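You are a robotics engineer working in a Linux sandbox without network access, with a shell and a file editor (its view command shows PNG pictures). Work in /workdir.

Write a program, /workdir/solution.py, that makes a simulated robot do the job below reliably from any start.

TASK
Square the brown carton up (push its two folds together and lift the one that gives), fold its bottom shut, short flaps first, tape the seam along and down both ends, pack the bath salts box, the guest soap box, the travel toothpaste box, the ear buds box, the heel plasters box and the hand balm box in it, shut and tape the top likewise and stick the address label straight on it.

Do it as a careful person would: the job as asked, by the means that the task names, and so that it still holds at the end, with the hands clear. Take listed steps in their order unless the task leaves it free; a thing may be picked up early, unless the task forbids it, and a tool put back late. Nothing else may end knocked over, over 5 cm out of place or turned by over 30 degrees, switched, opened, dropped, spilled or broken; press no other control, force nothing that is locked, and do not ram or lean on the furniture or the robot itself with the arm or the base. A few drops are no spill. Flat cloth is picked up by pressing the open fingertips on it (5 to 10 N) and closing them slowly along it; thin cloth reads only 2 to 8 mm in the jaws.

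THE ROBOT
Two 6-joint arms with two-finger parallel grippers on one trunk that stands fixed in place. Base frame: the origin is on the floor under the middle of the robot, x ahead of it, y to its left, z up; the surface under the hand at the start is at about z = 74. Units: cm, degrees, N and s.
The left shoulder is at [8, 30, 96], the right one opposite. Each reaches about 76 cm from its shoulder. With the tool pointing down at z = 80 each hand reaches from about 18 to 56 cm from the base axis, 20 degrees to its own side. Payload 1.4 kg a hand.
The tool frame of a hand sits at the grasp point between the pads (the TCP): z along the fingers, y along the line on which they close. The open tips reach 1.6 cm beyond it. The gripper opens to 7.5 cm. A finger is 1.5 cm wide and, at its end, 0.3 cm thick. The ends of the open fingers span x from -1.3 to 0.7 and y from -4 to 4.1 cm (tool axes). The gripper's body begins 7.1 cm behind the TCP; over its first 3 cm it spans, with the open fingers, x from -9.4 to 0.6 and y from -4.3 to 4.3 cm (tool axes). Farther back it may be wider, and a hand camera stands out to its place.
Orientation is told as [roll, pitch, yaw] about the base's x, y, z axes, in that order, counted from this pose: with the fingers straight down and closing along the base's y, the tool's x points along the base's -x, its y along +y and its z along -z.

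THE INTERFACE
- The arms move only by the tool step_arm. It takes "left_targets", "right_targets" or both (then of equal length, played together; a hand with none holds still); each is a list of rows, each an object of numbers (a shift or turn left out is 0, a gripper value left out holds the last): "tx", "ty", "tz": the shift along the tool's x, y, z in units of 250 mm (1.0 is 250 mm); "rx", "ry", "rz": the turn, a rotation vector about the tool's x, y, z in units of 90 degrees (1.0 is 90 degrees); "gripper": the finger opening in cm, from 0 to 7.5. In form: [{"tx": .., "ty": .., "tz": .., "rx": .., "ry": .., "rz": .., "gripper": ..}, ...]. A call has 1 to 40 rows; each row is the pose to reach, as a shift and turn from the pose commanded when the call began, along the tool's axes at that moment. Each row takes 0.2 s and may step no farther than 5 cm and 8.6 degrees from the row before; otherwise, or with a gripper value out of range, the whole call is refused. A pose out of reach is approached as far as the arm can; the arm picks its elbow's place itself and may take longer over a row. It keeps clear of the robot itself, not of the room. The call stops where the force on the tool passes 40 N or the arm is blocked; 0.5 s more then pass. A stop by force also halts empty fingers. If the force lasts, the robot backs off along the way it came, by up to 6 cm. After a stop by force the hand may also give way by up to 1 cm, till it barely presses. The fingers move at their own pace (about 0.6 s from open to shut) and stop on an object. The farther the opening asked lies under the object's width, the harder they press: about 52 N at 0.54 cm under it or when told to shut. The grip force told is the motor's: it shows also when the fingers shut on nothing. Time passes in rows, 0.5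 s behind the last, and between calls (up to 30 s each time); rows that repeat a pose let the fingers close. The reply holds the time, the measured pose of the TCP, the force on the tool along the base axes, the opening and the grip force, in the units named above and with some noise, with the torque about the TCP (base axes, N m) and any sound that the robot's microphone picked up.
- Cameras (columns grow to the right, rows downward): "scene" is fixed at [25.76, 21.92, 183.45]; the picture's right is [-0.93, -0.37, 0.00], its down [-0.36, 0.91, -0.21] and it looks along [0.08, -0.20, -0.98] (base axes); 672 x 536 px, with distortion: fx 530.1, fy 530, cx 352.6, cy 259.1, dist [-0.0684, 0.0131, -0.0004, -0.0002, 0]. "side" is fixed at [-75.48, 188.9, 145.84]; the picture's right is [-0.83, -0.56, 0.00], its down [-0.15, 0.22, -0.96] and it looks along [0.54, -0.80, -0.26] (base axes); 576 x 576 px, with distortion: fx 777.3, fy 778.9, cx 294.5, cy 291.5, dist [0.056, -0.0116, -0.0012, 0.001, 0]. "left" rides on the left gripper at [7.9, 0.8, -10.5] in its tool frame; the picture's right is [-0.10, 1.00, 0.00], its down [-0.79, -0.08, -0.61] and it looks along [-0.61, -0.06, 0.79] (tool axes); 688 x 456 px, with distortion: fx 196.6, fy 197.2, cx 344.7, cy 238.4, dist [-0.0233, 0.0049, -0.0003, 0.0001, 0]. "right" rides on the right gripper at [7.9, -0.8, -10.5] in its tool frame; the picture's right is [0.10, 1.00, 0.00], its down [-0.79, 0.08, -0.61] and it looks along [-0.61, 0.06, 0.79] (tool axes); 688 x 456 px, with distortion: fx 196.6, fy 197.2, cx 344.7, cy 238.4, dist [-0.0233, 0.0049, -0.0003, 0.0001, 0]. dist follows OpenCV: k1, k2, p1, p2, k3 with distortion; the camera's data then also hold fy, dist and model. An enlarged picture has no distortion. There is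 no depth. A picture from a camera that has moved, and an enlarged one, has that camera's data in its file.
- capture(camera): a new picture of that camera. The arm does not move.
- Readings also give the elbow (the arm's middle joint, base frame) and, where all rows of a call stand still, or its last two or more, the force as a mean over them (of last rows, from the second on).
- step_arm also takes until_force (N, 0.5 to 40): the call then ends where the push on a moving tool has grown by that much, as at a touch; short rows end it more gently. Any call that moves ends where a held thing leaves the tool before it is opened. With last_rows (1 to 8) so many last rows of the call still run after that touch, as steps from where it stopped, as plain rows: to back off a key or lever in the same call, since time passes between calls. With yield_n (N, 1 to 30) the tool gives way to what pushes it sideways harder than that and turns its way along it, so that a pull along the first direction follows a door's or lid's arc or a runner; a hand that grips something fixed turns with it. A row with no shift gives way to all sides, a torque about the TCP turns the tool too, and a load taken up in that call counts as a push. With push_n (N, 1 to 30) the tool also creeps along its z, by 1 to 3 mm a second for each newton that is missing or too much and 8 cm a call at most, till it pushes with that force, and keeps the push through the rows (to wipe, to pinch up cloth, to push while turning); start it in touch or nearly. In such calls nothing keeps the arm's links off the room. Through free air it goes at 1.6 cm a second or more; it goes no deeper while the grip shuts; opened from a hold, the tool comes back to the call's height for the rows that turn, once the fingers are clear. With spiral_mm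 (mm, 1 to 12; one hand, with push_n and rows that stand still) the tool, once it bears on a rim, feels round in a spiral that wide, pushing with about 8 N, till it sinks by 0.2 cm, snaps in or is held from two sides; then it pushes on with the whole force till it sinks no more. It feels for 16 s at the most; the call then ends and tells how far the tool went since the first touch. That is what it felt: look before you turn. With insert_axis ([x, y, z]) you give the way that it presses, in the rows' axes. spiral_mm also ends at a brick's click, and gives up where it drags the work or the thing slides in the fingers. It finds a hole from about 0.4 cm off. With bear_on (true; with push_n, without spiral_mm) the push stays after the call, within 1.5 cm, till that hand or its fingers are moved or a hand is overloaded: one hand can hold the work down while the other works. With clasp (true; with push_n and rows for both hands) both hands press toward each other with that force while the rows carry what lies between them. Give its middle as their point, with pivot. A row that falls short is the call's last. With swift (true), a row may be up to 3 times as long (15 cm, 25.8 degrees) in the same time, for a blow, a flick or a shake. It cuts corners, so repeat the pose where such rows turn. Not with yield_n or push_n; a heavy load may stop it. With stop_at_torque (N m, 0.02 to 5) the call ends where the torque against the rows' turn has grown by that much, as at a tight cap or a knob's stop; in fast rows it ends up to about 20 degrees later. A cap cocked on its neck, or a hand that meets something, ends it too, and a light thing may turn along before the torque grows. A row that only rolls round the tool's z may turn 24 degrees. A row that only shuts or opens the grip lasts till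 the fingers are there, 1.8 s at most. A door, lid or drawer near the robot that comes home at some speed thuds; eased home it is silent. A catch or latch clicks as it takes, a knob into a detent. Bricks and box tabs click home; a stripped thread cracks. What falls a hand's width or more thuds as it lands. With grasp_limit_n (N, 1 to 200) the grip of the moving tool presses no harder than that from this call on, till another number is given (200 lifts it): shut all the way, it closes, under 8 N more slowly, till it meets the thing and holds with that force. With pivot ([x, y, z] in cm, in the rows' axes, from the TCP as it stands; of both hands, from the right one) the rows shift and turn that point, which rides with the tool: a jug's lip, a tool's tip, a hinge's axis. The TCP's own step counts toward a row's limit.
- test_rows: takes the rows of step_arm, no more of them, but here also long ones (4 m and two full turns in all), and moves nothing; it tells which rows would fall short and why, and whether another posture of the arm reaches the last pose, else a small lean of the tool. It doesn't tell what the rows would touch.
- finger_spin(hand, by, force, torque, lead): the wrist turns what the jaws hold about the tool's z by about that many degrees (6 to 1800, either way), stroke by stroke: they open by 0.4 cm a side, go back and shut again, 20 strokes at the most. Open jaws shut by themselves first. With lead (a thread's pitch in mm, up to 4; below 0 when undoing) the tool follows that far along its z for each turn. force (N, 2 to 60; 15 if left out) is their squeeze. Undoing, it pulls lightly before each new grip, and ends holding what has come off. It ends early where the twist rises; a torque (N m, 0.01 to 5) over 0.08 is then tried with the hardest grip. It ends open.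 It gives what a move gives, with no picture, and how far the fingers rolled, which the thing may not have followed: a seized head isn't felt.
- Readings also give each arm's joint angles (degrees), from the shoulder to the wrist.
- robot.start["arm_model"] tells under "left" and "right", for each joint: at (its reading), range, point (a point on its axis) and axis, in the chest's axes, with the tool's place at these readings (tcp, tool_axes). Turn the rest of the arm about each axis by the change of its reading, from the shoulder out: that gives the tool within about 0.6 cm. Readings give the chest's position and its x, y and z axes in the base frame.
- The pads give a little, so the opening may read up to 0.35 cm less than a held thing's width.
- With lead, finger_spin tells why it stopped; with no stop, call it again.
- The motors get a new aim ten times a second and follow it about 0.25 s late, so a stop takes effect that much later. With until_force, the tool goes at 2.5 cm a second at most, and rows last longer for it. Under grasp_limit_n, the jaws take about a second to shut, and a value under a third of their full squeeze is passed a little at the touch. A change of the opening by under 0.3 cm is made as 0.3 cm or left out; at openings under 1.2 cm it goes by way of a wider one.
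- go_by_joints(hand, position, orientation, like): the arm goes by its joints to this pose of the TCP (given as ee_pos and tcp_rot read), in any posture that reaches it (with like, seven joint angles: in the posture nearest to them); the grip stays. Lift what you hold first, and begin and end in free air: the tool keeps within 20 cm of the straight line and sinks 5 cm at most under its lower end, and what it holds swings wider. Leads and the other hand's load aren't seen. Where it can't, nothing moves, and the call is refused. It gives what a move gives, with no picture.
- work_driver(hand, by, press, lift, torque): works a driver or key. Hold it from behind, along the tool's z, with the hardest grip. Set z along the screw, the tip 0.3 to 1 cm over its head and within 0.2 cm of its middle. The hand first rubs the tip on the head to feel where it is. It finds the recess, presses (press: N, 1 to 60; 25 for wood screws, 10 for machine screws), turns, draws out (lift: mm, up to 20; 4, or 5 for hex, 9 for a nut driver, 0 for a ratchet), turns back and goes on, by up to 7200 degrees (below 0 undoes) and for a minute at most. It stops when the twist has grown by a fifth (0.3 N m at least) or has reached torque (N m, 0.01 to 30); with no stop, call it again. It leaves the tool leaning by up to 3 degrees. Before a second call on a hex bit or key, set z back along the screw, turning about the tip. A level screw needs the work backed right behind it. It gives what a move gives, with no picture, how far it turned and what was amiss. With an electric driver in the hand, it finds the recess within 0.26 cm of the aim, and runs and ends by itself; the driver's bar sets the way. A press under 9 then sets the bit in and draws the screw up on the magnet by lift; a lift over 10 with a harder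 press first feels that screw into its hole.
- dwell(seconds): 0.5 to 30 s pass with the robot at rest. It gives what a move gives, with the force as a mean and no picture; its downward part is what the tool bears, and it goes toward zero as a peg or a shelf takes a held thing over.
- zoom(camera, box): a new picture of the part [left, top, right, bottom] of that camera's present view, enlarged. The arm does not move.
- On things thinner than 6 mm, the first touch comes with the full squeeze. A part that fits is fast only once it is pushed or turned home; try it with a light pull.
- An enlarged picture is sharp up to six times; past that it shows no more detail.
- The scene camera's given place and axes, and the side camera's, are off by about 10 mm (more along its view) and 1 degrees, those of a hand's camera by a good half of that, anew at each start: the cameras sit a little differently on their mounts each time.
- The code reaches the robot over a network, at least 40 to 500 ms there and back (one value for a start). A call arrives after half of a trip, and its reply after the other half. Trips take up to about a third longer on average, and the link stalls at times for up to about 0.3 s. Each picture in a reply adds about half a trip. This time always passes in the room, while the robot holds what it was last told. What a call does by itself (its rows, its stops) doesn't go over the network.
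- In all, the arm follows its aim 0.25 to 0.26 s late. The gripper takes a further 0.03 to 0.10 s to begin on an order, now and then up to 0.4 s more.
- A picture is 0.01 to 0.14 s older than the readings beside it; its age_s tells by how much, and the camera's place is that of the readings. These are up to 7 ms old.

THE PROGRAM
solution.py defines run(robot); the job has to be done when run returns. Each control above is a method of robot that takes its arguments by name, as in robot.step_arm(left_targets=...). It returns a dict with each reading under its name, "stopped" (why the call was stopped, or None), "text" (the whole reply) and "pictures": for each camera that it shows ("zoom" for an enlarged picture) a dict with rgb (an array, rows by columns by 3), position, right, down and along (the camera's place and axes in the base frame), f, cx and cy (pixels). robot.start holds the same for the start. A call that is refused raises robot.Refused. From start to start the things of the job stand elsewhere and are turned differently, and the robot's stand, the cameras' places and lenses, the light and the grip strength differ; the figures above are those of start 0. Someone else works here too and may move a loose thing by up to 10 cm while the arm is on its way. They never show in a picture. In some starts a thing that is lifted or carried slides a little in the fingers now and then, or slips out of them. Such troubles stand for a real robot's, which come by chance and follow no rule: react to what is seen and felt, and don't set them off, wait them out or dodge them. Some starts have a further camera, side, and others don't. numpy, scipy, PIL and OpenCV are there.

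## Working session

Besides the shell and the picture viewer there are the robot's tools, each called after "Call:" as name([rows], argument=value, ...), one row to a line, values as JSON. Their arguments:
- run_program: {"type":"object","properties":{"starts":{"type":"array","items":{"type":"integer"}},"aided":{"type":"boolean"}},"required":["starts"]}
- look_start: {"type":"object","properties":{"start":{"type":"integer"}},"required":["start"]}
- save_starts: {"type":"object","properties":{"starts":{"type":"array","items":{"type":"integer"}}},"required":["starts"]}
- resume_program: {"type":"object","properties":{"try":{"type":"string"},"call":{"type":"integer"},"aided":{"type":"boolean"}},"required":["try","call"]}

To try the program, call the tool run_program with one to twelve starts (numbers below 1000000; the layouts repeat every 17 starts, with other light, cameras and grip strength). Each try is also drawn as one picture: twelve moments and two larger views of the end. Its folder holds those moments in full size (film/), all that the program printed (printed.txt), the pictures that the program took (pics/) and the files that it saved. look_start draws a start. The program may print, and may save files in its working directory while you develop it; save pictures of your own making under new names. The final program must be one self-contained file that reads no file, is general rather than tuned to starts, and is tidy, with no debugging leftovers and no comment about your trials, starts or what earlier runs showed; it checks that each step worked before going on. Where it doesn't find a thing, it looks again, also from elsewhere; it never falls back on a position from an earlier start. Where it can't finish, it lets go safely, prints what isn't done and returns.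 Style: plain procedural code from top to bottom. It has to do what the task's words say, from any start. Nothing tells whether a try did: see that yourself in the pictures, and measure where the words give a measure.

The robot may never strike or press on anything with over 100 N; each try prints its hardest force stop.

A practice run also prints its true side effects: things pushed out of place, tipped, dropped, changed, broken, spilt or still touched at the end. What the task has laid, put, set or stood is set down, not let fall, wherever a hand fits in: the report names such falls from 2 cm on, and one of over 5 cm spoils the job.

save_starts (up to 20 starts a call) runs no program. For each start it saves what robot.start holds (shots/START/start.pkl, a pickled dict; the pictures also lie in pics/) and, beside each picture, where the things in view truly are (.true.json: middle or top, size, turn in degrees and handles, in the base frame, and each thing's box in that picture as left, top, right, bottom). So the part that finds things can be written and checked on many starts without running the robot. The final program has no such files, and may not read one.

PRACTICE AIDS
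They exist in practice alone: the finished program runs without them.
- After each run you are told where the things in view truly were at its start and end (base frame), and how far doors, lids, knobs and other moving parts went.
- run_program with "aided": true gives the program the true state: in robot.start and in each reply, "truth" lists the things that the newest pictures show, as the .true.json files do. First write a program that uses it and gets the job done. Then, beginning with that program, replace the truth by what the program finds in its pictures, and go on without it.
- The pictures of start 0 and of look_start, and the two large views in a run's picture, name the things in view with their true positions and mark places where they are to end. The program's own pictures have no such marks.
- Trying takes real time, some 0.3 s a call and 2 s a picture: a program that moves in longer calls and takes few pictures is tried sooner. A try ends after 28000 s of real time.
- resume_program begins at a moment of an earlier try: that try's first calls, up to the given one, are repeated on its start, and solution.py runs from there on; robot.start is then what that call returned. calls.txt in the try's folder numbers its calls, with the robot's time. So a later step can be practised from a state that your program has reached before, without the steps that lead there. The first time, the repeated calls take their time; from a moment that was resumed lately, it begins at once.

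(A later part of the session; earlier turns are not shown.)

```bash
cd /workdir && cat src/see.py && cat src/dev.py | head -120
```

```text
# ---------------------------------------------------------------- pictures

# Colours against the table's: log red/green, log green/blue, log brightness, and the spreads of hue and of brightness.
PALETTE = [("table", 0.0, 0.01, -0.08, 0.04, 0.2), ("table", 0.02, 0.05, -0.5, 0.05, 0.25), ("floor", 0.24, 0.0, -0.45, 0.06, 0.4),
           ("dark", -0.07, -0.18, -1.3, 0.09, 0.4), ("white", -0.05, -0.12, 0.15, 0.04, 0.2),
           ("brown", 0.16, 0.17, -0.4, 0.05, 0.3), ("brown", 0.24, 0.28, -1.1, 0.07, 0.4), ("tape", 0.45, 0.65, -0.7, 0.13, 0.4),
           ("red", 1.1, -0.12, -1.4, 0.2, 0.5), ("pink", 0.58, -0.22, -0.75, 0.12, 0.45), ("purple", 0.23, -0.66, -0.85, 0.12, 0.45),
           ("blue", -0.5, -0.55, -0.75, 0.13, 0.45), ("yellow", 0.14, 1.0, -0.3, 0.16, 0.4), ("green", -0.28, 0.22, -0.45, 0.12, 0.45)]
COARSE = 170
PIXEL_ERROR, EDGE_ERROR = 1.2, 0.15


def told_pose(picture):
    return np.array(picture["position"], float), axes_of(*(unit(np.array(picture[key], float)) for key in ("right", "down", "along")))


def lens_of(picture):
    return np.array([[picture["f"], 0, picture["cx"]], [0, picture.get("fy", picture["f"]), picture["cy"]], [0, 0, 1]], float)


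def begin_seeing():
    """Note where the cameras are told to sit: the scene camera in the room, the others on their hands."""
    S.wide = {camera: S.robot.start["pictures"][camera] for camera in ("scene",) + HANDS}
    S.mount = {camera: told_pose(picture) for camera, picture in S.wide.items()}
    S.mount.update({hand: compose(invert(read_pose(hand)), S.mount[hand]) for hand in HANDS})
    S.flaw["scene"], S.white, S.former = np.zeros(6), {}, {}


def true_mount(camera, change=0.0):
    flaw = (S.flaw[camera] + change)[0 if camera == "scene" else 6:]
    return compose(S.mount[camera], (flaw[:3], from_rotvec(np.radians(flaw[3:6]))))


def camera_pose(camera, q, change=0.0):
    mount = true_mount(camera, change)
    return mount if camera == "scene" else compose(pose_at(camera, q, S.flaw[camera] + change), mount)


def view_pose(view, changes={}):
    flaw = (S.flaw[view.camera] + changes.get(view.camera, 0.0)).tobytes()
    if view.placed[0] != flaw:
        view.placed = flaw, camera_pose(view.camera, view.q, changes.get(view.camera, 0.0))
    return view.placed[1]


def project(lens, pose, points):
    """Pixel places and depths of points."""
    seen = (points - pose[0]) @ pose[1]
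    depth = np.maximum(seen[..., 2], 1.0)
    return seen[..., :2] / depth[..., None] * lens.diagonal()[:2] + lens[:2, 2], depth


def rays(lens, pose, pixels):
    return unit(vec(pixels[..., 0], pixels[..., 1], 1) @ np.linalg.inv(lens).T @ pose[1].T)


def hues(logs):
    return vec(logs[..., 0] - logs[..., 1], logs[..., 1] - logs[..., 2], logs[..., 1])


def behind_arms(eye, directions):
    """Which of these rays the robot's arms stop."""
    balls = np.vstack([body_balls(hand, where(hand), hand_balls(gap(hand))) for hand in HANDS])
    distance = norm(balls[:, :3] - eye)
    balls, distance = balls[distance > 6.5], distance[distance > 6.5]
    cone = np.sqrt(1 - np.minimum((balls[:, 3] + 0.3 + 0.015 * distance) / distance, 0.95) ** 2)
    return (directions @ unit(balls[:, :3] - eye).T > cone).any(-1)


def table_colour(colours, guess):
    """The commonest colour near a guess, or the guess if there is little of it."""
    colour = np.median(colours[colours[:, 1] > np.median(colours[:, 1])], 0) if guess is None else guess
    for _ in range(5):
        weights = np.exp(-((hues(colours - colour) / (0.04, 0.04, 0.3)) ** 2).sum(1) / 2) + 1e-9
        if weights.sum() < 100:
            break
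        colour = np.average(colours, 0, weights)
    return colour


def make_view(camera, picture):
    """A picture made ready for fitting: its edges, and coarse maps of its colours and of what the arms leave free."""
    rgb, lens = picture["rgb"], lens_of(picture)
    if "dist" in picture:
        rgb = cv2.undistort(rgb, lens, np.array(picture["dist"], float))
    q = None if camera == "scene" else inverse(camera, *compose(told_pose(picture), invert(S.mount[camera])))
    view = SimpleNamespace(camera=camera, q=q, placed=[None], shares={}, lens=lens, rgb=cv2.GaussianBlur(rgb.astype(np.float32), (0, 0), 0.6) + 8)
    scale = COARSE / max(rgb.shape[:2])
    small = cv2.resize(np.log(view.rgb), None, fx=scale, fy=scale, interpolation=cv2.INTER_AREA)
    view.coarse = np.array([[scale, 0, scale / 2 - 0.5], [0, scale, scale / 2 - 0.5], [0, 0, 1]]) @ lens
    pose = view_pose(view)
    view.rays = rays(view.coarse, pose, vec(*np.indices(small.shape[:2])[::-1]))
    view.free = ~behind_arms(pose[0], view.rays)
    spots = pose[0] + view.rays * (TABLE - pose[0][2]) / np.minimum(view.rays[..., 2:], -0.01)
    on_table = view.free & (abs(spots[..., :2] - (48, 0)) < (14, 60)).all(-1)
    if "dist" in picture:
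        S.white[camera] = table_colour(small[on_table], S.white.get(camera, S.white.get("scene")))
    entries = np.array([entry[1:] for entry in PALETTE])
    spreads = entries[:, (3, 3, 4)]
    cost = (((hues(small - S.white[camera])[..., None, :] - entries[:, :3]) / spreads) ** 2).sum(-1) / 2 + np.log(spreads).sum(1)
    odds = np.exp(cost.min(-1, keepdims=True) - cost)
    view.colours = (odds / odds.sum(-1, keepdims=True)).astype(np.float32)
    return view


def shoot(camera, around=None):
    """A list with the camera's view, enlarged round some points if these are given; empty if they lie outside it."""
    if around is None:
        return [make_view(camera, S.robot.capture(camera=camera)["pictures"][camera])]
    q = None if camera == "scene" else inverse(camera, *read_pose(camera))
    pixels, depth = project(lens_of(S.wide[camera]), camera_pose(camera, q), around)
    size = np.array(S.wide[camera]["rgb"].shape[1::-1])
    middle, half = (pixels.min(0) + pixels.max(0)) / 2, np.maximum(np.ptp(pixels, axis=0) / 2, size / 12)
    low, high = np.clip([middle - half, middle + half], 0, size).astype(int)
    if (high - low).min() < 30 or depth.max() < 5:
        return []
    return [make_view(camera, S.robot.zoom(camera=camera, box=[*map(int, low), *map(int, high)])["pictures"]["zoom"])]


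def share_of(view, colours):
    """For each coarse pixel, how sure it is to have one of these colours."""
    if colours not in view.shares:
        view.shares[colours] = view.colours @ np.array([entry[0] in colours for entry in PALETTE], np.float32)
    return view.shares[colours]


# ---------------------------------------------------------------- fitting things to pictures
# A thing is a list of parts, each a block or the cylinder within one. A change of a thing holds a shift and a turn
# in the room's axes, and for the carton also changes of its shear and of its eight flaps; a camera's adds to its flaw.

FLAPS = tuple((face, end) for end in ENDS for face in SHORT_FACES + LONG_FACES)


@functools.lru_cache(64)
def carton_shape(shear, angles):
    return [one for blocks in carton_parts(dict(zip(FLAPS, angles)), shear).values() for one in blocks]


def changed(name, change):
    """A thing's pose after a change, and the carton's shear and flaps."""
    change = np.r_[change, np.zeros(15)][:15]
    pose = S.pose[name][0] + change[:3], from_rotvec(np.radians(change[3:6])) @ S.pose[name][1]
    folds = S.shear + change[6], tuple(S.flaps.get(flap, 0.0) + more for flap, more in zip(FLAPS, change[7:]))
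    return (on_table(pose, carton_shape(*folds)) if name == "carton" else pose, *folds)


def parts_of(name, changes={}):
    """Places, axes and half sizes of a thing's parts."""
    pose, *folds = changed(name, changes.get(name, 0.0))
    places, axes, halves = map(np.array, zip(*(carton_shape(*folds) if name == "carton" else THINGS[name].parts)))
    return (*compose(pose, (places, axes)), halves)


@functools.cache
def wireframe(name):
    """The corners of a thing's parts, and points along their edges with the edge's way and its two faces' normals."""
    corners, samples = [], []
    for k, (_, _, half) in enumerate(THINGS[name].parts):
        sides = 24 if k in THINGS[name].round else 4
        normals = toward(np.arange(sides) * 360 / sides)
        ring = toward((np.arange(sides) + 0.5) * 360 / sides) / cos_sin(180 / sides)[0] * half
        corners += [(k, *(corner + z * Z)) for corner in ring for z in (-half[2], half[2])]
        edges = [(ring[i - 1] + up * half, ring[i] + up * half, normals[i], up) for i in range(sides) for up in (Z, -Z)]
        edges += [(ring[i - 1] - Z * half, ring[i - 1] + Z * half, normals[i - 1], normals[i]) for i in range(sides)]
        for a, b, first, second in edges:
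            count = round(norm(b - a) / 1.0)
            samples += [(k, *(a + (b - a) * (i + 1) / (count + 1)), *unit(b - a), *first, *second) for i in range(count)]
    corners, samples = np.array(corners), np.array(samples)
    return (corners[:, 0].astype(int), corners[:, 1:]), (samples[:, 0].astype(int), *samples[:, 1:].reshape(-1, 4, 3).swapaxes(0, 1))


def corners_of(name, changes={}):
    part, points = wireframe(name)[0]
    return point_of(pick(parts_of(name, changes), part), points)


def silhouette(view, name, corners, changes={}):
    """A coarse mask of a thing, its area with what lies outside the view, and its pixels to a cm."""
    (pixels, depth), part = project(view.coarse, view_pose(view, changes), corners), wireframe(name)[0][0]
    mask, pixels = np.zeros(view.free.shape, np.uint8), (pixels * 8).astype(np.int32)
    for k in range(part[-1] + 1) if depth.max() > 3 else ():
        cv2.fillConvexPoly(mask, cv2.convexHull(pixels[part == k]), 1, shift=3)
    return mask, cv2.contourArea(cv2.convexHull(pixels)) / 64, view.coarse[0, 0] / depth.mean()


def likeness(views, name, changes={}):
    """For each view, how well a thing's colours fill its outline and end there, and how much of the outline is in sight."""
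    corners, results = corners_of(name, changes), []
    for view in views:
        mask, whole, scale = silhouette(view, name, corners, changes)
        width = 2 * max(1, round(min(1.5 * scale, 8))) + 1
        share = share_of(view, THINGS[name].colours)
        inside, ring = share[(mask > 0) & view.free], share[(cv2.dilate(mask, np.ones((width, width), np.uint8)) > mask) & view.free]
        in_sight = min(1.0, len(inside) / (whole + 1)) * min(1.0, whole / 150)
        results.append((inside.mean() - ring.mean(), in_sight) if len(inside) and len(ring) else (0, 0))
    return np.array(results).T


def outline_score(views, names, changes={}):
    return sum((quality - 0.2) @ in_sight for quality, in_sight in (likeness(views, name, changes) for name in names))


def accept(changes):
    for name, change in changes.items():
        if name in S.flaw:
            S.flaw[name] = S.flaw[name] + change
            continue
        pose, shear, angles = changed(name, change)
        if name == "carton":
            S.shear, S.flaps = shear, dict(zip(FLAPS, angles))
        note(name, pose)


def climb(score, name, steps, rounds=3):
    """Change a thing or camera by ever smaller steps, one number at a time, as long as that raises a score."""
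    change = np.zeros(len(steps))
    best = score({name: change})
    for moves in [np.diag(steps)[np.nonzero(steps)] / 2 ** k for k in range(rounds)]:
        for _ in range(8):
            before = best
            for trial in (*moves, *-moves):
                value = score({name: change + trial})
                if value > best:
                    best, change = value, change + trial
            if best == before:
                break
    accept({name: change})
    return best


def obstructed(eye, points, blocks):
    """For each point and block, whether the block lies in the way from the eye to the point."""
    places, axes, halves = blocks
    start = apply(transposed(axes), eye - places)
    way = np.einsum("nj,mjk->nmk", points - eye, axes)
    way[abs(way) < 1e-9] = 1e-9
    ends = (np.array([-1, 1])[:, None, None, None] * (halves + 0.06) - start) / way
    enter, leave = ends.min(0).max(-1), ends.max(0).min(-1)
    return (enter < leave) & (enter < 1) & (leave > 0)


def edge_points(name, changes={}):
    part, points = wireframe(name)[1][:2]
    return point_of(pick(parts_of(name, changes), part), points)


def edge_profiles(view, name, changes, reach, others):
    """For the points in sight on the outlines of a thing's parts: their numbers, the places across the edge that are
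    looked at, the change of colour at each, the edge's normal and the pixels to a cm."""
    pose, parts = view_pose(view, changes), parts_of(name, changes)
    part, points, *directions = wireframe(name)[1]
    points = point_of(pick(parts, part), points)
    way, first, second = (apply(parts[1][part], direction) for direction in directions)
    sight = points - pose[0]
    pixels, depth = project(view.lens, pose, points)
    size = np.array(view.rgb.shape[1::-1])
    faces = np.sum([(normal * sight).sum(1) < 0 for normal in (first, second)], 0)
    shown = (faces == 1) | (faces == 2) & (name in BOX_SIZES)
    k = np.nonzero(shown & (depth > 4) & (abs(pixels - size / 2) < size / 2 - 4).all(1))[0]
    column, row = (pixels[k] / size * view.free.shape[::-1]).astype(int).T
    k = k[view.free[row, column]]
    hidden = obstructed(pose[0], points[k], [np.concatenate(pair) for pair in zip(parts, others)])
    hidden[np.arange(len(k)), part[k]] = False
    k = k[~hidden.any(1)]
    along = unit(project(view.lens, pose, points[k] + 0.05 * way[k])[0] - pixels[k] + 1e-9)
    normal, scale = along[:, ::-1] * (-1, 1), view.lens[0, 0] / depth[k]
    line = pixels[k, None] + (np.maximum(reach * scale, 3.0)[:, None] * np.linspace(-1, 1, 25))[..., None] * normal[:, None]
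    strip = (line + np.array([-0.25, 0, 0.25])[:, None, None, None] * (scale[:, None] * along)[:, None]).astype(np.float32)
    colours = sum(cv2.remap(view.rgb, places, None, cv2.INTER_LINEAR, borderMode=cv2.BORDER_REPLICATE) for places in strip) if len(k) else np.ones((0, 25, 3))
    slope = ndimage.gaussian_filter1d(colours / colours.mean(1, keepdims=True), 1.2, axis=1, order=1, mode="nearest")
    return k, line, norm(hues(slope) * (6.0, 4.5, 1.5)), normal, scale


def others_than(name):
    """The blocks that may hide a thing."""
    blocks = [STAND, MAST] + [one for key, blocks in S.blocks.items() for one in blocks if key != name and not (name == "carton" and key in CARTON_PARTS)]
    return [np.array(part) for part in zip(*blocks)]


def edge_matches(view, name, changes, reach, others):
    """Where the picture has an edge near each point in sight: its number, the edge's place and normal, and its pixels to a cm."""
    k, line, contrast, normal, scale = edge_profiles(view, name, changes, reach, others)
    peaks = (contrast >= np.roll(contrast, 1, 1)) & (contrast >= np.roll(contrast, -1, 1)) & (contrast > 0.03)
    best = (peaks * contrast / (contrast + 0.15) * (1 - 0.7 * np.linspace(-1, 1, 25) ** 2))[:, 1:-1].argmax(1) + 1
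    rows = np.arange(len(k))
    before, at, after = (contrast[rows, best + i] for i in (-1, 0, 1))
    finer = np.clip(0.5 * (before - after) / np.minimum(before - 2 * at + after, -1e-9), -0.5, 0.5)
    found = line[rows, best] + finer[:, None] * (line[:, 1] - line[:, 0])
    return (*pick((k, found, normal, scale), peaks[rows, best]), len(k))


def snap_to_edges(views, names, spreads, reaches=(1.2, 0.8, 0.5, 0.35, 0.35)):
    """Fit the edges of things to those in the views. Spreads tell how far each number of a thing or camera may be off.

    Gives for each thing and camera the share of the edges in sight that were found in their places."""
    changes = {name: np.zeros(len(spread)) for name, spread in spreads.items()}
    unknowns = [(name, k) for name, spread in spreads.items() for k in np.nonzero(spread)[0]]
    others = {name: others_than(name) for name in names}

    def misses(changes):
        points = {name: edge_points(name, changes) for name in names}
        poses = [view_pose(view, changes) for view in views]
        return np.concatenate([((project(views[i].lens, poses[i], points[name][k])[0] - found) * normal).sum(1) / scale
                               for (i, name), (k, found, normal, scale, _) in matches.items()])

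    for reach in reaches:
        matches = {(i, name): edge_matches(view, name, changes, reach, others[name]) for i, view in enumerate(views) for name in names}
        errors = np.concatenate([np.hypot(EDGE_ERROR, PIXEL_ERROR / match[3]) for match in matches.values()])
        miss = misses(changes)
        slopes = np.array([misses({**changes, name: changes[name] + 0.01 * (np.arange(len(changes[name])) == k)}) - miss for name, k in unknowns]).T / 0.01
        firmness = np.array([spreads[name][k] ** -2.0 for name, k in unknowns])
        pull = firmness * [changes[name][k] + (S.flaw[name][k] if name in S.flaw else 0) for name, k in unknowns]
        step = np.zeros(len(unknowns))
        for _ in range(4):
            weights = 1 / (errors ** 2 * (1 + ((miss + slopes @ step) / np.maximum(reach / 4, errors / 2.5)) ** 2))
            step = -np.linalg.solve(slopes.T * weights @ slopes + np.diag(firmness), slopes.T * weights @ miss + pull)
        for (name, k), more in zip(unknowns, step):
            changes[name][k] += more
    fine = np.split(abs(misses(changes)) < 1.2 * errors, np.cumsum([len(match[0]) for match in matches.values()]))
    counts = {key: np.array([0, 10]) for key in (*names, *S.flaw)}
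    for ((i, name), match), some in zip(matches.items(), fine):
        for key in (name, views[i].camera):
            counts[key] += some.sum(), match[-1]
    accept(changes)
    return {key: good / in_sight for key, (good, in_sight) in counts.items()}


# ---------------------------------------------------------------- DEV harness
import pickle, os, traceback, time
from PIL import Image
np.set_printoptions(precision=2, suppress=True, linewidth=200, legacy="1.25")
cs = cos_sin


class Counter:
    def __init__(self, robot, n=0):
        self._r = robot; self.n = n; self.start = robot.start; self.Refused = robot.Refused
        self.truth = {}; self.union = {}
        self._t(robot.start)

    def _t(self, r):
        if r.get("truth"):
            self.truth = {k: t for k, t in self.truth.items() if "now" not in t}
        for t in r.get("truth") or []:
            self.truth[t["name"]] = self.union[t["name"]] = t

    def __getattr__(self, name):
        f = getattr(self._r, name)
        def call(**k):
            try:
                r = f(**k)
            finally:
                self.n += 1
            self._t(r)
            for key in r:
                if "sound" in key or "heard" in key: print(f"  [call {self.n} {key}: {r[key]}]")
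            if r.get("stopped"):
                print(f"  [call {self.n} {name}: {r['stopped'][:70]} F {r.get('left_ft_force')} {r.get('right_ft_force')}]")
            for l in r.get("text", "").split("\n"):
                if name != "test_rows" and any(w in l for w in ("short", "clear of", "reach")): print(f"  [call {self.n} text: {l[:250]}]")
            return r
        return call


def checkpoint(name):
    d = {k: v for k, v in S.__dict__.items() if k != "robot"}
    d["now"] = {k: v for k, v in S.now.items() if k not in ("pictures", "truth")}
    d.pop("debug", None)
    if "wide" in d: d["wide"] = {k: dict(p, rgb=np.zeros(p["rgb"].shape[:2] + (0,), np.uint8)) for k, p in S.wide.items()}
    pickle.dump((S.robot.n, d), open(f"ck_{name}.pkl", "wb"))
    print(f"== checkpoint {name} at call {S.robot.n} t={S.now['clock']}")


def dev_begin(robot, resume=None):
    if resume:
        n, d = pickle.loads(resume)
        S.__dict__.update(d)
        S.robot = Counter(robot, n)
        for k in ('carried', 'pose', 'blocks', 'flaps', 'held', 'grip'): S.__dict__.setdefault(k, {})
        S.sounds = []; S.__dict__.setdefault('unsure', set()); S.__dict__.setdefault('packed', set()); S.__dict__.setdefault('awkward', set())
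        S.__dict__.setdefault('lead', {h: np.zeros(6) for h in HANDS})
        S.load = {h: l for h, l in S.__dict__.get('load', {}).items() if l[0]}
    else:
        begin(Counter(robot)); S.flaps = {}


def show(tag="", hands=HANDS):
    for h in hands:
        p, R = where(h); a = aimed(h)
        print(f"{S.robot.n} {tag} {h[0]} tip={(p + R @ TIP).round(1)} lag={(a[0] - p).round(1)} F={force(h).round(0)} gap={gap(h)}".replace("  ", " "))


def project_dev(pic, P):
    A = np.array([pic["right"], pic["down"], pic["along"]])
    c = (np.atleast_2d(P) - pic["position"]) @ A.T
    x = c[:, :2] / c[:, 2:]
    if "dist" in pic:
        r2 = (x ** 2).sum(1, keepdims=True)
        x = x * (1 + pic["dist"][0] * r2 + pic["dist"][1] * r2 ** 2)
    return x * pic["f"] + [pic["cx"], pic["cy"]]


def snap(name, centre=None, size=40, cams=("scene", "side")):
    """Save enlarged pictures round a point."""
    ims = []
    for cam in cams:
        if cam in ("left", "right"):
            ims.append(S.robot.capture(camera=cam)["pictures"][cam]["rgb"]); continue
        if cam not in S.cams:
            continue
        c = S.cams[cam]
        u = project_dev(c, centre)[0]
        w = size / np.linalg.norm(np.array(centre) - c["position"]) * c["f"] / 2
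        H, W = c["shape"]
        u = np.clip(u, [w, w * 0.8], [W - w, H - w * 0.8])
        box = [int(max(0, u[0] - w)), int(max(0, u[1] - w * 0.8)), int(min(W, u[0] + w)), int(min(H, u[1] + w * 0.8))]
        ims.append(S.robot.zoom(camera=cam, box=box)["pictures"]["zoom"]["rgb"])
    ims = [cv2.resize(i, (int(i.shape[1] * 480 / i.shape[0]), 480), interpolation=cv2.INTER_AREA) for i in ims]
    Image.fromarray(np.hstack(ims)).save(f"s_{name}.png")


def dev_cams(robot):
    S.cams = {k: dict({a: b for a, b in p.items() if a != "rgb"}, shape=p["rgb"].shape[:2]) for k, p in robot.start["pictures"].items() if k in ("scene", "side")}


def close_up(name, hand, point, size):
    """Enlarged hand camera picture round a point."""
    c = S.robot.capture(camera=hand)["pictures"][hand]
    u = project_dev(c, point)[0]
    w = size / np.linalg.norm(np.array(point) - c["position"]) * c["f"] / 2
    H, W = c["rgb"].shape[:2]
    box = [int(max(0, u[0] - w)), int(max(0, u[1] - w * 0.75)), int(min(W, u[0] + w)), int(min(H, u[1] + w * 0.75))]
    try:
        z = S.robot.zoom(camera=hand, box=box)["pictures"]["zoom"]
    except Exception as e:
        print("zoom failed", box, e); z = c
    Image.fromarray(z["rgb"]).save(f"s_{name}.png")
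    return z


def theta(T):
    for k, t in T.items():
        if k.endswith("left wall") or k.endswith("right wall"): return t["now"]
        if k.endswith("back wall"): return round(180 - t["now"], 1)
```

```bash
cd /workdir && cat src/fold.py && cat tools/tr.py tools/lib.py tools/pics.py
```

```text
# ---------------------------------------------------------------- folding flaps

TIP_BALL = vec(-0.2, 0, 1.1)
FORK, SPREAD = 3.5, 6.5
BREAK_ANGLES = (0, 15, 30, 45, 60, 75, 90)
BREAK_REACH = (6.0, 6.0, 6.2, 6.3, 6.0, 5.6, 5.3)
INTO_PINCH, OVER_FLAP = -1.2 * Z, 3.0 * Z


def with_tip(pose, push, tip=TIP_BALL):
    """The same pose, pushing with the fingertips."""
    return placed(point_of(pose, tip), pose[1], tip, push)


def facing(face):
    pair = SHORT_FACES if face in SHORT_FACES else LONG_FACES
    return pair[face == pair[0]]


def outward(face):
    return S.pose["carton"][1] @ wall_frame(face, S.shear)[1]


def seam_direction():
    """The way that the tape runs: along the carton, from the robot's right to its left."""
    along = S.pose["carton"][1][:, 0]
    return along * np.sign(along[1])


def faces_for_hands(pair):
    """The face of a pair that lies on each hand's side."""
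    left = max(pair, key=lambda face: outward(face)[1])
    return {"left": left, "right": facing(left)}


def note_flaps(pair, end, angle):
    S.flaps.update({(face, end): angle for face in pair})
    note_carton(S.pose["carton"])


def flap_spot(face, end, angle, reach=None):
    """Where the middle of the fingertips lies when they touch a flap's outer face, and that face's normal."""
    pose = compose(S.pose["carton"], flap_frame(face, end, angle, S.shear))
    reach = np.interp(angle, BREAK_ANGLES, BREAK_REACH) if reach is None else reach
    return point_of(pose, vec(0, reach, 0.6 + WALL / 2)), pose[1][:, 2]


def folded_with(face, end):
    """A flap and those that it comes to lie on."""
    return [(face, end)] + [(short, end) for short in SHORT_FACES if face in LONG_FACES]


def flap_blocks(face, end, angle):
    return blocks_at(S.pose["carton"], [flap_block(face, end, angle, S.shear)])


def touches(hand, spot, normal, touched, blocks, rival, R=ORIENTATIONS, opening=0.0):
    """All poses with the fingertips at a spot on some blocks' face, and their margins."""
    R = R[R[:, :, 2] @ normal < -0.25]
    poses = spot - R @ TIP_BALL, R
    return poses, np.minimum(margin(hand, poses, hand_balls(opening, 1.0), blocks, rival),
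                             3 * clearance(moved(hand_balls(opening, -1.0), poses), touched))


def best_touch(hand, spot, normal, rival, shifts=()):
    """The pose that presses most squarely on a spot of the carton and leaves room, also for these shifts, and its margin."""
    poses, margins = touches(hand, spot, normal, room(), room(*CARTON_PARTS), rival)
    margins = np.minimum.reduce([margins] + [slack(hand, shifted(poses, by)) / 6 for by in (4 * normal, *shifts)])
    k = np.argmax(np.minimum(margins, 2.0) - poses[1][:, :, 2] @ normal)
    return pick(poses, k), margins[k]


def ghost(spot, out):
    """Balls about where a hand will be that reaches for a spot from outside and above."""
    return np.array([(*(spot + d * unit(out + 1.5 * Z)), d / 3) for d in (1, 4, 8, 12)])


def push_flap(hand, face, end, path, tip, holding):
    """Fold a flap as hard as it takes, while the other hand backs the light carton."""
    helper, out = other(hand), outward(face)
    push, held = 4.0 if face in SHORT_FACES else 6.0, where(helper)[0]
    for pose, angle in zip(path[1:], BREAK_ANGLES[1:]):
        normal = flap_spot(face, end, angle)[1]
        for _ in range(4):
            move(**{hand: [with_tip(pose, -push * normal, tip)], helper: [with_tip(holding, push * (normal @ out) * out)]}, step=1.0)
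            slid = (where(helper)[0] - held) @ out
            lag = (point_of(where(hand), tip) - point_of(pose, tip) - slid * out) @ normal + 0.08 * push
            push = np.clip(push + 1.8 * (lag - 0.4), 2.0, 18.0)
            if lag < 1.0:
                break


def fork_tip(flip):
    return vec(-0.2, flip * (FORK / 2 + 0.15), 1.3)


def fork_options(hand, face, end, angle, flip, rival, leans):
    """Poses in which the open fingers straddle a flap at this angle and the outer one's pad bears on it, and their margins."""
    slant, lean = grid(range(-60, 61, 6), leans)
    c, s = cos_sin(slant)
    R = S.pose["carton"][1] @ flap_frame(face, end, lean)[1] @ tool(vec(s, -c, 0), flip * Z)
    spot, normal = flap_spot(face, end, angle)
    poses = spot - 0.3 * normal - R @ fork_tip(flip), R
    margins = margin(hand, poses, hand_balls(FORK), room(*folded_with(face, end)), rival)
    return poses, margins if angle else np.minimum(margins, slack(hand, shifted(poses, OVER_FLAP)) / 6 + 0.5)


def plan_fork(hand, face, end, rival, first=(0,), later=range(-40, 1, 8)):
    """The pinch of a flap, the poses that fold it with the outer finger, and their least margin."""
    plans = [smoothest(hand, [fork_options(hand, face, end, angle, flip, rival, later if angle else first) for angle in BREAK_ANGLES])
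             for flip in (1, -1)]
    path, least = max(plans, key=lambda plan: plan[1])
    return shifted(path[0], (FORK / 2 - 0.15 - WALL / 2) * outward(face) + INTO_PINCH), path, least


def fork_flap(hand, face, end, path, holding):
    """Let go of a pinched flap and fold it."""
    fingers(**{hand: FORK})
    move(**{hand: path[:1]}, step=1.0)
    push_flap(hand, face, end, path, fork_tip(np.sign(path[0][1][:, 1] @ outward(face))), holding)


def plan_short_breaks(end):
    """The right hand's pinch of its short flap, each hand's poses that fold its flap, and the least margin."""
    faces = faces_for_hands(SHORT_FACES)
    rival = ghost(flap_spot(faces["right"], end, 0)[0], np.zeros(3))
    pinch, paths, margins = {}, {}, {}
    for hand in ("left", "right", "left"):
        pinch[hand], paths[hand], margins[hand] = plan_fork(hand, faces[hand], end, rival)
        rival = body_balls(hand, pinch[hand], hand_balls(0))
    return pinch["right"], paths, min(margins.values())


def break_short_flaps(end):
    """Fold the short flaps for the first time: the left one while the right one is pinched, which keeps the
    carton square, and the right one while the left hand backs the end wall."""
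    faces = faces_for_hands(SHORT_FACES)
    pinch, paths, least = plan_short_breaks(end)
    dbg("break short", least.round(1), *[desc(h, paths[h][k]) for h in HANDS for k in (0, -1)])
    stop, out = flap_spot(faces["left"], end, 0, -0.9)
    fingers(left=FORK, right=5)
    go("left", shifted(paths["left"][0], OVER_FLAP + out))
    go("right", shifted(pinch, OVER_FLAP - INTO_PINCH))
    stayed("carton")
    move([shifted(paths["left"][0], out)], [pinch], step=1.0)
    fingers(5, right=0)
    pinched("right")
    fork_flap("left", faces["left"], end, paths["left"], pinch)
    dbg(fl('left'))
    move(paths["left"][:2:-1] + [shifted(paths["left"][3], 3 * Z)], [pinch], step=1.5)
    note_flaps([faces["left"]], end, 45.0)
    backing, also = best_touch("left", stop, out, np.vstack([body_balls("right", pose, hand_balls(FORK)) for pose in paths["right"]]))
    dbg("backing", also, desc("left", backing))
    fingers(left=0)
    go("left", shifted(backing, 2.5 * out))
    move([backing], step=0.8)
    fork_flap("right", faces["right"], end, paths["right"], backing)
    dbg(fl('right'))
    move([backing, shifted(backing, 2.5 * out)], paths["right"][:2:-1] + [shifted(paths["right"][3], 3 * Z)], step=1.5)
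    note_flaps([faces["right"]], end, 45.0)


OVERBEND = (20, 55, 90, 120, 148)


def plan_overbend(end):
    """For each hand the poses that press its short flap deep into the carton, and the least margin."""
    faces = faces_for_hands(SHORT_FACES)
    blocks = room(*[(face, end) for face in SHORT_FACES])
    rivals = [ghost(flap_spot(faces["right"], end, angle)[0], outward(faces["right"])) for angle in OVERBEND]
    paths, margins = {}, {}
    for hand in 2 * HANDS:
        face = faces[hand]
        paths[hand], margins[hand] = smoothest(hand, [
            touches(hand, *flap_spot(face, end, angle, 5.0 + (angle < 60)), flap_blocks(face, end, max(angle, 40)), blocks, rival)
            for angle, rival in zip(OVERBEND, rivals)])
        rivals = [body_balls(hand, pose, hand_balls(0, 1.0)) for pose in paths[hand]]
    return paths, min(margins.values())


def overbend_short_flaps(end):
    """Press both short flaps in so far and so long that they spring back to about level."""
    faces = faces_for_hands(SHORT_FACES)
    paths, least = plan_overbend(end)
    dbg("overbend", least.round(1), *[desc(h, paths[h][k]) for h in HANDS for k in (0, -1)])
    fingers(left=0, right=0)
    for hand in HANDS:
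        go(hand, paths[hand][0])
    move(**{hand: [with_tip(pose, -min(3, angle / 30) * flap_spot(faces[hand], end, angle)[1])
                   for pose, angle in zip(paths[hand], OVERBEND)] for hand in HANDS}, step=1.0)
    rest(20)
    dbg(fl("held"))
    move(**{hand: paths[hand][::-1] for hand in HANDS}, step=1.5)
    note_flaps(SHORT_FACES, end, 90.0)


def side_touches(spot, normal, touched, blocks, rival):
    """The right hand touches a long side with both fingers, side by side, so that the carton cannot swivel."""
    R = aim(heading_of(seam_direction()) - 90, np.arange(30, 80, 5), np.zeros(10))
    return touches("right", spot, normal, touched, blocks, rival, R, SPREAD)


def plan_long_breaks(end):
    """The left hand's pinch and poses for the far flap, the right one's for the near flap and wall, and the least margin."""
    faces = faces_for_hands(LONG_FACES)
    far, near = faces["left"], faces["right"]
    stop, out = flap_spot(near, end, 0, -0.8)
    pinch, far_path, least = plan_fork("left", far, end, ghost(stop, 3 * out))
    rival = body_balls("left", pinch, hand_balls(0))
    _, near_path, also = plan_fork("right", near, end, rival, (-16, -24, -32), (-16, -24, -32))
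    blocks = room("walls", *folded_with(near, end))
    backing, third = smoothest("right", [side_touches(stop + d * out, out, room(), blocks, rival) for d in (2.5, 0)])
    return pinch, far_path, near_path, backing, min(least, also, third)


def break_long_flaps(end):
    """Fold each long flap down and hold it till its crease gives; they spring back about half way."""
    faces = faces_for_hands(LONG_FACES)
    pinch, far_path, near_path, backing, least = plan_long_breaks(end)
    dbg("break long", least.round(1), desc("left", pinch), desc("left", far_path[-1]), desc("right", near_path[0]), desc("right", near_path[-1]), desc("right", backing[1]))
    fingers(left=5, right=FORK)
    go("left", shifted(pinch, OVER_FLAP - INTO_PINCH))
    go("right", shifted(near_path[0], OVER_FLAP + outward(faces["right"])))
    stayed("carton")
    move([pinch], [shifted(near_path[0], outward(faces["right"]))], step=1.0)
    fingers(5, left=0)
    pinched("left")
    fork_flap("right", faces["right"], end, near_path, pinch)
    move([pinch], [with_tip(near_path[-1], -8 * Z)])
    rest(15)
    move(right=near_path[:0:-1], step=1.5)
    dbg(fl("back"))
    note_flaps([faces["right"]], end, 53.0)
    fingers(right=SPREAD)
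    go("right", backing[0])
    move(right=backing[1:], step=0.8)
    fork_flap("left", faces["left"], end, far_path[:5], backing[1])
    move([far_path[3], far_path[2], shifted(far_path[2], 4 * Z)], backing[::-1], step=1.5)
    note_flaps([faces["left"]], end, 37.0)


def pinches(depth, alongs=(0.0,)):
    """Ways to pinch a flap, in its own frame: anywhere along it, slanted within its plane and either way round."""
    along, slant, flip = grid(alongs, range(-60, 61, 6), (1, -1))
    c, s = cos_sin(slant)
    return vec(along, FLAP - depth, 0), tool(vec(s, -c, 0), vec(0, 0, flip))


def carry_by_short_flaps(end, target):
    """Pinch both short flaps, set the carton down at a pose and pull it square."""
    faces = faces_for_hands(SHORT_FACES)
    start, grips, paths = S.pose["carton"], pinches(1.3), {}
    flaps = lambda hand, t: compose(between(start, target, t), flap_frame(faces[hand], end, 0, S.shear + t * (91 - S.shear)))
    for hand in HANDS:
        own = [one for name, blocks in carton_parts(S.flaps).items() if name != (faces[hand], end) for one in blocks]
        first = compose(flaps(hand, 0), grips)
        margins = np.minimum.reduce([margin(hand, first, hand_balls(5), room((faces[hand], end))), slack(hand, shifted(first, OVER_FLAP - INTO_PINCH)) / 6,
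                             margin(hand, compose(flaps(hand, 1), grips), hand_balls(3), room(*CARTON_PARTS) + blocks_at(target, own))])
        k = np.argmax(np.minimum(margins, 2.5) - abs(grips[1][:, 0, 2]))
        paths[hand] = [shifted(compose(flaps(hand, t), pick(grips, k)), 0.5 * Z * (0 < t < 1)) for t in np.linspace(0, 1, 7)]
        dbg('carry', hand, margins[k])
    fingers(left=5, right=5)
    for hand in HANDS:
        go(hand, shifted(paths[hand][0], OVER_FLAP - INTO_PINCH))
    stayed("carton")
    move(**{hand: paths[hand][:1] for hand in HANDS}, step=1.0)
    fingers(5, left=0, right=0)
    pinched(*HANDS)
    move(**paths, step=1.0, hold=2)
    fingers(left=4, right=4)
    lift(OVER_FLAP - INTO_PINCH, *HANDS)
    note_carton(target, 90.0)


def angles_of(pair, end):
    return np.array([S.flaps.get((face, end), 0.0) for face in pair])


def look_at_flaps(pair, end):
    stand_by(*HANDS)
    track(*[(face, end) for face in pair])
    return angles_of(pair, end)


def fold_short_flaps(end):
    if angles_of(SHORT_FACES, end).min() < 25:
        break_short_flaps(end)
        look_at_flaps(SHORT_FACES, end)
    for _ in range(2):
        overbend_short_flaps(end)
        if look_at_flaps(SHORT_FACES, end).min() > 72:
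            break
    require(angles_of(SHORT_FACES, end).min() > 55, "the short flaps do not stay down")
"""offline replay of recorded carton tracks"""
exec(open('/workdir/tools/lib.py').read())
import glob,sys,copy
def load_rec(f):
    global views_of
    L=pickle.load(open(f,'rb')); S.__dict__.update(copy.deepcopy(L['prior'])); S.robot=None
    V=[]
    for r in L['rec'][:3]:
        S.now=r['now']; V.append(_make_view(r['camera'],dict(r['pic'],rgb=cv2.imdecode(r['pic']['rgb'],1))))
    views_of=lambda name:V
    return L,V,carton_truth(L['truth'])
import os
os.chdir('/workdir')
_src=''.join(open(f'src/{p}.py').read() for p in open('src/ORDER').read().split())+open('src/dev.py').read()
exec(compile(_src,'lib','exec'))
S.flaw={h:np.zeros(18) for h in HANDS}; S.goal,S.load,S.carried,S.pose,S.blocks,S.flaps,S.held,S.grip=({} for _ in range(8))

def sheet(ims,cols,h=400,out='/workdir/tmp/a.png'):
    from PIL import Image
    ims=[np.clip(i,0,255).astype(np.uint8) for i in ims]
    ims=[cv2.resize(i,(int(i.shape[1]*h/i.shape[0]),h),interpolation=cv2.INTER_AREA) for i in ims]
    w=max(i.shape[1] for i in ims); ims=[np.pad(i,((0,0),(0,w-i.shape[1]),(0,0))) for i in ims]
    ims+=[ims[0]*0]*(-len(ims)%cols)
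    Image.fromarray(np.vstack([np.hstack(ims[k:k+cols]) for k in range(0,len(ims),cols)])).save(out)
"""pics.py run first last: pictures taken between two calls (by time order)"""
exec(open('/workdir/tools/sv.py').read())
d,a,b=sys.argv[1],int(sys.argv[2]),int(sys.argv[3])
calls=[l.split() for l in open(d+'/calls.txt') if l[0].isdigit()]
shots=[int(c[0]) for c in calls if c[3] in ('capture','zoom')]
fs=sorted([f for f in glob.glob(d+'/pics/*.png') if not os.path.basename(f).startswith('000')],key=lambda f:int(os.path.basename(f).split('_')[0]))
ims=[]
for n,f in zip(shots,fs):
    if a<=n<=b:
        i=np.array(Image.open(f).convert('RGB')); i=cv2.resize(i,(int(sys.argv[5]) if len(sys.argv)>5 else 470,)*1+(int((int(sys.argv[5]) if len(sys.argv)>5 else 470)*i.shape[0]/i.shape[1]),)); cv2.putText(i,str(n),(5,22),0,0.7,(255,0,0),2); ims.append(i)
say(len(shots),len(fs))
sheet(ims,int(sys.argv[4]) if len(sys.argv)>4 else 4)
```

```bash
cd /workdir && ls -d runs/121* && grep -n "checkpoint 1[0-6]\|inside\|hand off\|^pack\|Trouble" runs/121_start90/log.txt | cut -c1-260 | head -50; ls runs/121_start90 | head -60 | tr '\n' ' '; sed -n 120,320p src/dev.py | grep -n "^def " 
```

```text
runs/121_start68
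runs/121_start70
runs/121_start72
runs/121_start74
runs/121_start76
runs/121_start78
runs/121_start80
runs/121_start81
runs/121_start82
runs/121_start83
runs/121_start90
runs/121_start94
153:DONE turn the carton over cpu 4 == checkpoint 10 at call 508 t=1238.8
165:535 in: heel  [-0.1 -0.2  1.2] -1 21 hand off [-0.  -0.1 -0. ]
169:542 inside heel plasters box 93.5 225.0
170:DONE pack the heel plasters box cpu 3 == checkpoint 11 at call 542 t=1314.7
182:572 in: trave [ 0.4 -0.1  1.7] 0 6 hand off [-0.  -0.1 -0. ]
186:580 inside travel toothpaste box 44.7 225.0
187:DONE pack the travel toothpaste box cpu 4 == checkpoint 12 at call 580 t=1403.6
198:608 in: guest [-1.6  0.7  3.6] 1 6 hand off [0.1 1.4 2.5]
202:615 inside guest soap box 79.5 225.0
203:DONE pack the guest soap box cpu 3 == checkpoint 13 at call 615 t=1474.1
214:645 in: bath  [-0.1 -0.4  2. ] -5 25 hand off [-0.1  0.3  0.2]
218:652 inside bath salts box 76.8 225.0
219:DONE pack the bath salts box cpu 4 == checkpoint 14 at call 652 t=1557.4
230:681 in: hand  [-0.1  0.4  2.6] 0 2 hand off [0.4 0.2 0.9]
234:689 inside hand balm box 83.4 180.0
235:DONE pack the hand balm box cpu 4 == checkpoint 15 at call 689 t=1647.9
243:701 in: ear b [-0.1 -0.3  2.1] 0 2 hand off [0.1 0.  0.6]
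247:709 inside ear buds box 72.7 225.0
248:DONE pack the ear buds box cpu 2 == checkpoint 16 at call 709 t=1686.6
261:777 TROUBLE Trouble('the short flaps do not stay down') @ shut_short_top_flaps:2866 > fold_short_flaps:1781 > require:190  th=87.4 rb=90 rt=87 [50.4, -11.0, 79.2] -66.0 90
262:Trouble: the short flaps do not stay down
270:814 TROUBLE Trouble('the short flaps do not stay down') @ shut_short_top_flaps:2866 > fold_short_flaps:1781 > require:190  th=87.4 rb=90 rt=87 [50.4, -11.0, 79.2] -66.0 90
271:Trouble: the short flaps do not stay down
293:936 TROUBLE Trouble('the long flaps stand too far open') @ fold_long_flaps:2847 > require:190  th=87.9 bb=90 bt=-34 lt=57 rt=87 [47.3, -3.7, 79.3] -16.0 90
294:Trouble: the long flaps stand too far open
337:1135 TROUBLE Trouble('a move was stopped') @ tape_seam:2382 > lay_gun:2168 > go:681 > move:321 > play:347  th=90.4 bb=90 fb=90 ft=-149 lb=90 lt=58 [36.2, 32.3, 89.8] -56.0 71
338:Trouble: a move was stopped
339:1137 TROUBLE Trouble('a place is out of reach') @ release:2894 > draw_back:730 > move:306 > require:190  th=90.0 bt=-13 ft=-90 lb=90 lt=58 rt=35 [23.2, 32.9, 82.5] 0.0 90
340:Trouble: a place is out of reach
342:1165 TROUBLE Trouble('the carton is not to be made out') @ take_stock:2909 > track:3176 > track:1449 > require:190  th=90.0 bb=90 fb=90 ft=-90 lb=90 lt=58 [23.2, 32.9, 82.5] 0.0 90
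343:Trouble: the carton is not to be made out
344:1187 TROUBLE Trouble('the carton is not to be made out') @ tape_seam:2371 > look_at_flaps:1769 > track:3176 > track:1449 > require:190  th=90.0 bb=90 fb=90 ft=-90 lb=90 lt=58 [23.2, 32.9, 82.5] 0.0 90
345:Trouble: the carton is not to be made out
346:1210 TROUBLE Trouble('the carton is not to be made out') @ take_stock:2909 > track:3176 > track:1449 > require:190  th=90.0 bb=90 fb=90 ft=-90 lb=90 lt=58 [23.2, 32.9, 82.5] 0.0 90
347:Trouble: the carton is not to be made out
348:1232 TROUBLE Trouble('the carton is not to be made out') @ tape_seam:2371 > look_at_flaps:1769 > track:3176 > track:1449 > require:190  th=90.0 bb=90 fb=90 ft=-90 lb=90 lt=58 [23.2, 32.9, 82.5] 0.0 90
349:Trouble: the carton is not to be made out
350:1255 TROUBLE Trouble('the carton is not to be made out') @ take_stock:2909 > track:3176 > track:1449 > require:190  th=90.0 bb=90 fb=90 ft=-90 lb=90 lt=58 [23.2, 32.9, 82.5] 0.0 90
351:Trouble: the carton is not to be made out
352:1277 TROUBLE Trouble('the carton is not to be made out') @ tape_seam:2371 > look_at_flaps:1769 > track:3176 > track:1449 > require:190  th=90.0 bb=90 fb=90 ft=-90 lb=90 lt=58 [23.2, 32.9, 82.5] 0.0 90
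353:Trouble: the carton is not to be made out
354:1300 TROUBLE Trouble('the carton is not to be made out') @ take_stock:2909 > track:3176 > track:1449 > require:190  th=90.0 bb=90 fb=90 ft=-90 lb=90 lt=58 [23.2, 32.9, 82.5] 0.0 90
355:Trouble: the carton is not to be made out
356:1322 TROUBLE Trouble('the carton is not to be made out') @ tape_seam:2371 > look_at_flaps:1769 > track:3176 > track:1449 > require:190  th=90.0 bb=90 fb=89 ft=-90 lb=90 lt=58 [23.2, 32.9, 82.5] 0.0 90
357:Trouble: the carton is not to be made out
358:1345 TROUBLE Trouble('the carton is not to be made out') @ take_stock:2909 > track:3176 > track:1449 > require:190  th=90.0 bb=89 fb=89 ft=-90 lb=90 lt=58 [23.2, 32.9, 82.5] 0.0 90
359:Trouble: the carton is not to be made out
calls.txt ck_01.pkl ck_02.pkl ck_03.pkl ck_04.pkl ck_05.pkl ck_06.pkl ck_07.pkl ck_08.pkl ck_09.pkl ck_10.pkl ck_11.pkl ck_12.pkl ck_13.pkl ck_14.pkl ck_15.pkl ck_16.pkl ck_17.pkl ck_18.pkl ck_end.pkl film film.png log.txt pics printed.txt rec_0066_relocate.pkl rec_0070_relocate.pkl rec_0082_relocate.pkl rec_0085_relocate.pkl rec_0100_relocate.pkl rec_0103_relocate.pkl rec_0117_relocate.pkl rec_0119_relocate.pkl rec_0134_relocate.pkl rec_0137_relocate.pkl rec_0145_track.pkl rec_0148_relocate.pkl rec_0166_relocate.pkl rec_0170_track.pkl rec_0179_track.pkl rec_0187_track.pkl rec_0196_track.pkl rec_0214_track.pkl rec_0223_track.pkl rec_0234_track.pkl rec_0240_track.pkl rec_0250_track.pkl rec_0257_track.pkl rec_0268_track.pkl rec_0275_track.pkl rec_0308_track.pkl rec_0323_track.pkl rec_0329_track.pkl rec_0339_track.pkl rec_0346_track.pkl rec_0379_track.pkl rec_0384_track.pkl rec_0386_relocate.pkl rec_0390_relocate.pkl rec_0397_hand.pkl 3:def desc(hand, P):
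8:def peek(name, hand, eye, target, size):
22:def errors(T=None, only=None):
38:def make_view(camera, picture):
45:def force(hand):
49:def dbg(*a):
57:def flap_text(T):
61:def fl(tag=''):
66:def carton_truth(T):
82:def carton_error(true, pose=None, shear=None, flaps=None):
91:def state_copy():
97:def dump(name, **more):
104:def track(*flaps, **k):
124:def relocate(name):
133:def look_in_hand(hand, *a):
142:def gt(tag=''):
151:def contents(only=None):
159:def trouble_text(e):
163:def keep(name, views):
167:def record(tag, name):
171:def run_steps(until=None):
190:def print(*a, **k):
195:def inspect_ends(tag=''):
```

```bash
cd /workdir && for d in runs/121_*; do echo $d; grep "hand off" $d/log.txt | sed 's/.*hand off//' | tr '\n' ' '; echo; done; cat tmp/sl1.py; sed -n '/^def contents/,/^$/p;/^def fl(/,/^$/p;/^def carton_truth/,/^$/p' src/dev.py
```

```text
runs/121_start68
 [-0.1  0.   0. ]  [-0.2 -0.  -0.1]  [-0.2  0.  -0.1]  [-0.4 -0.2 -0.7]  [ 0.  -0.  -0.1]  [-0.2 -0.  -0.1] 
runs/121_start70
 [-0.3 -0.1 -0.3]  [0.2 0.1 0.1]  [0.9 0.6 0.2]  [-0.1  0.2 -1. ]  [-0.2 -0.2 -0.2]  [-0.2 -0.1 -0.2] 
runs/121_start72
 [-0.1 -0.  -0.1]  [0.1 0.4 0.9]  [-0.1  0.  -0. ]  [-0.4 -0.2 -0.5]  [-0.1 -0.1 -0.1]  [-0.2 -0.1 -0.1] 
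runs/121_start74
 [0.1 0.1 0.1]  [ 0.1 -0.1 -0. ]  [ 0.2  0.4 -0.2]  [-0.6  0.  -0.4]  [-0.  -0.  -0.1]  [-0.1  0.  -0.1] 
runs/121_start76
 [-0.2  0.1 -0.2]  [0.2 0.2 0.4]  [0.5 0.6 0.1]  [-0.5 -0.  -0.5]  [-0.   0.1 -0.1] 
runs/121_start78
 [0.1 0.1 0. ]  [-0.  -0.  -0.2]  [ 0.1  0.5 -0.2]  [-0.6 -0.1 -0.6]  [-0.1 -0.  -0.1]  [-0.4 -0.2 -0.2] 
runs/121_start80
 [-0.1  0.3 -0. ]  [-0.   0.2 -0. ]  [ 0.1  0.3 -0.2]  [-0.4  0.1 -0.4]  [-0.   0.1  0.1]  [-0.1  0.1  0. ] 
runs/121_start81
 [-0.2  0.1 -0. ]  [-0.  -0.1  0. ]  [-0.1  0.1 -0.1]  [-0.5 -0.  -0.4]  [-0.1 -0.   0.1]  [-0.3  0.  -0. ] 
runs/121_start82
 [ 0.   0.2 -0.3]  [0.3 0.2 0. ]  [ 0.8  0.7 -0. ]  [-0.5  0.1 -0.6]  [-0.1  0.2 -0. ]  [-0.1  0.  -0.3] 
runs/121_start83
 [-0.1  0.1 -0.1]  [0.5 0.2 0.3]  [0.7 0.7 0.1]  [-0.5  0.  -0.7]  [ 0.1 -0.1  0.2]  [-0.2 -0.  -0.2] 
runs/121_start90
 [-0.  -0.1 -0. ]  [-0.  -0.1 -0. ]  [0.1 1.4 2.5]  [-0.1  0.3  0.2]  [0.4 0.2 0.9]  [0.1 0.  0.6] 
runs/121_start94
 [-0.1  0.2 -0.1]  [ 0.1 -0.  -0.1]  [-0.3  0.1 -0.3]  [-0.4 -0.1 -0.5]  [-0.   0.  -0.1]  [-0.3 -0.1 -0.2] 
exec(open('/workdir/tools/tr.py').read())
def ck(f):
    n,d=pickle.load(open(f,'rb')); S.__dict__.update(d); S.robot=None
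ck('runs/121_start90/ck_12.pkl')
name='guest soap box'
say(S.flaps, S.pose['carton'][0], S.shear)
grips,rel,sc=slot_choices(name)
D=invert(deck())
for k in range(0,30,3):
    p=pick(rel,k); loc=hand_balls(5.9); b=body_balls('right',p,loc)
    cl=np.array([clearance(b[i:i+1],shaft(name)) for i in range(len(b))]); o=np.argsort(cl)[:3]
    say(k,sc[k].round(2),pick(grips,k)[0].round(1),desc('right',p),'slack',slack('right',p).round(0),[(int(i),float(cl[i].round(2)),point_of(D,b[i,:3]).round(1).tolist()) for i in o])
say(len(loc))
def fl(tag=''):
    T = S.robot.truth; c = T.get('brown carton', {})
    return f"{tag} th={theta(T)} {flap_text(T)} {c.get('centre')} {c.get('yaw')} {c.get('tilt')}"

def carton_truth(T):
    A = []; B = []; th = theta(T) or S.shear; flaps = {}
    if 'brown carton' in T: A.append(wall_frame('front', th)[0]); B.append(T['brown carton']['centre'])
    for w in SHORT_FACES + LONG_FACES:
        if f'brown carton {w} wall' in T: A.append(wall_frame(w, th)[0]); B.append(T[f'brown carton {w} wall']['centre'])
        for e in ENDS:
            t = T.get(f'brown carton {w} {e} flap')
            if t: A.append(flap_frame(w, e, 0, th)[0]); B.append(t['pivot']); flaps[w, e] = t['now']
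    if 'brown carton inside' in T: A.append(wall_frame('front', th)[0] + vec(0, -7.675, -4.5)); B.append(T['brown carton inside']['top'])
    A = np.array(A); B = np.array(B)
    if len(A) < 3 or np.linalg.svd(A - A.mean(0))[1][1] < 2:
        return None
    R = Rotation.align_vectors(B - B.mean(0), A - A.mean(0))[0].as_matrix()
    return (B.mean(0) - R @ A.mean(0), R), th, flaps

def contents(only=None):
    D = invert(deck()); out = []
    for n in [only] if only else BOX_SIZES:
        t = (S.robot.truth if only else S.robot.union).get(n)
        if t and norm(point_of(D, np.array(t['centre']))) < 14: out.append(f"{n[:5]} {(point_of(D, np.array(t['centre'])) - point_of(D, slot_pose(n)[0])).round(1)} {wrap(t['yaw'] - heading_of(slot_pose(n)[1][:, 0]), 180):.0f} {t.get('tilt')}")
    return 'in: ' + ' | '.join(out)
```

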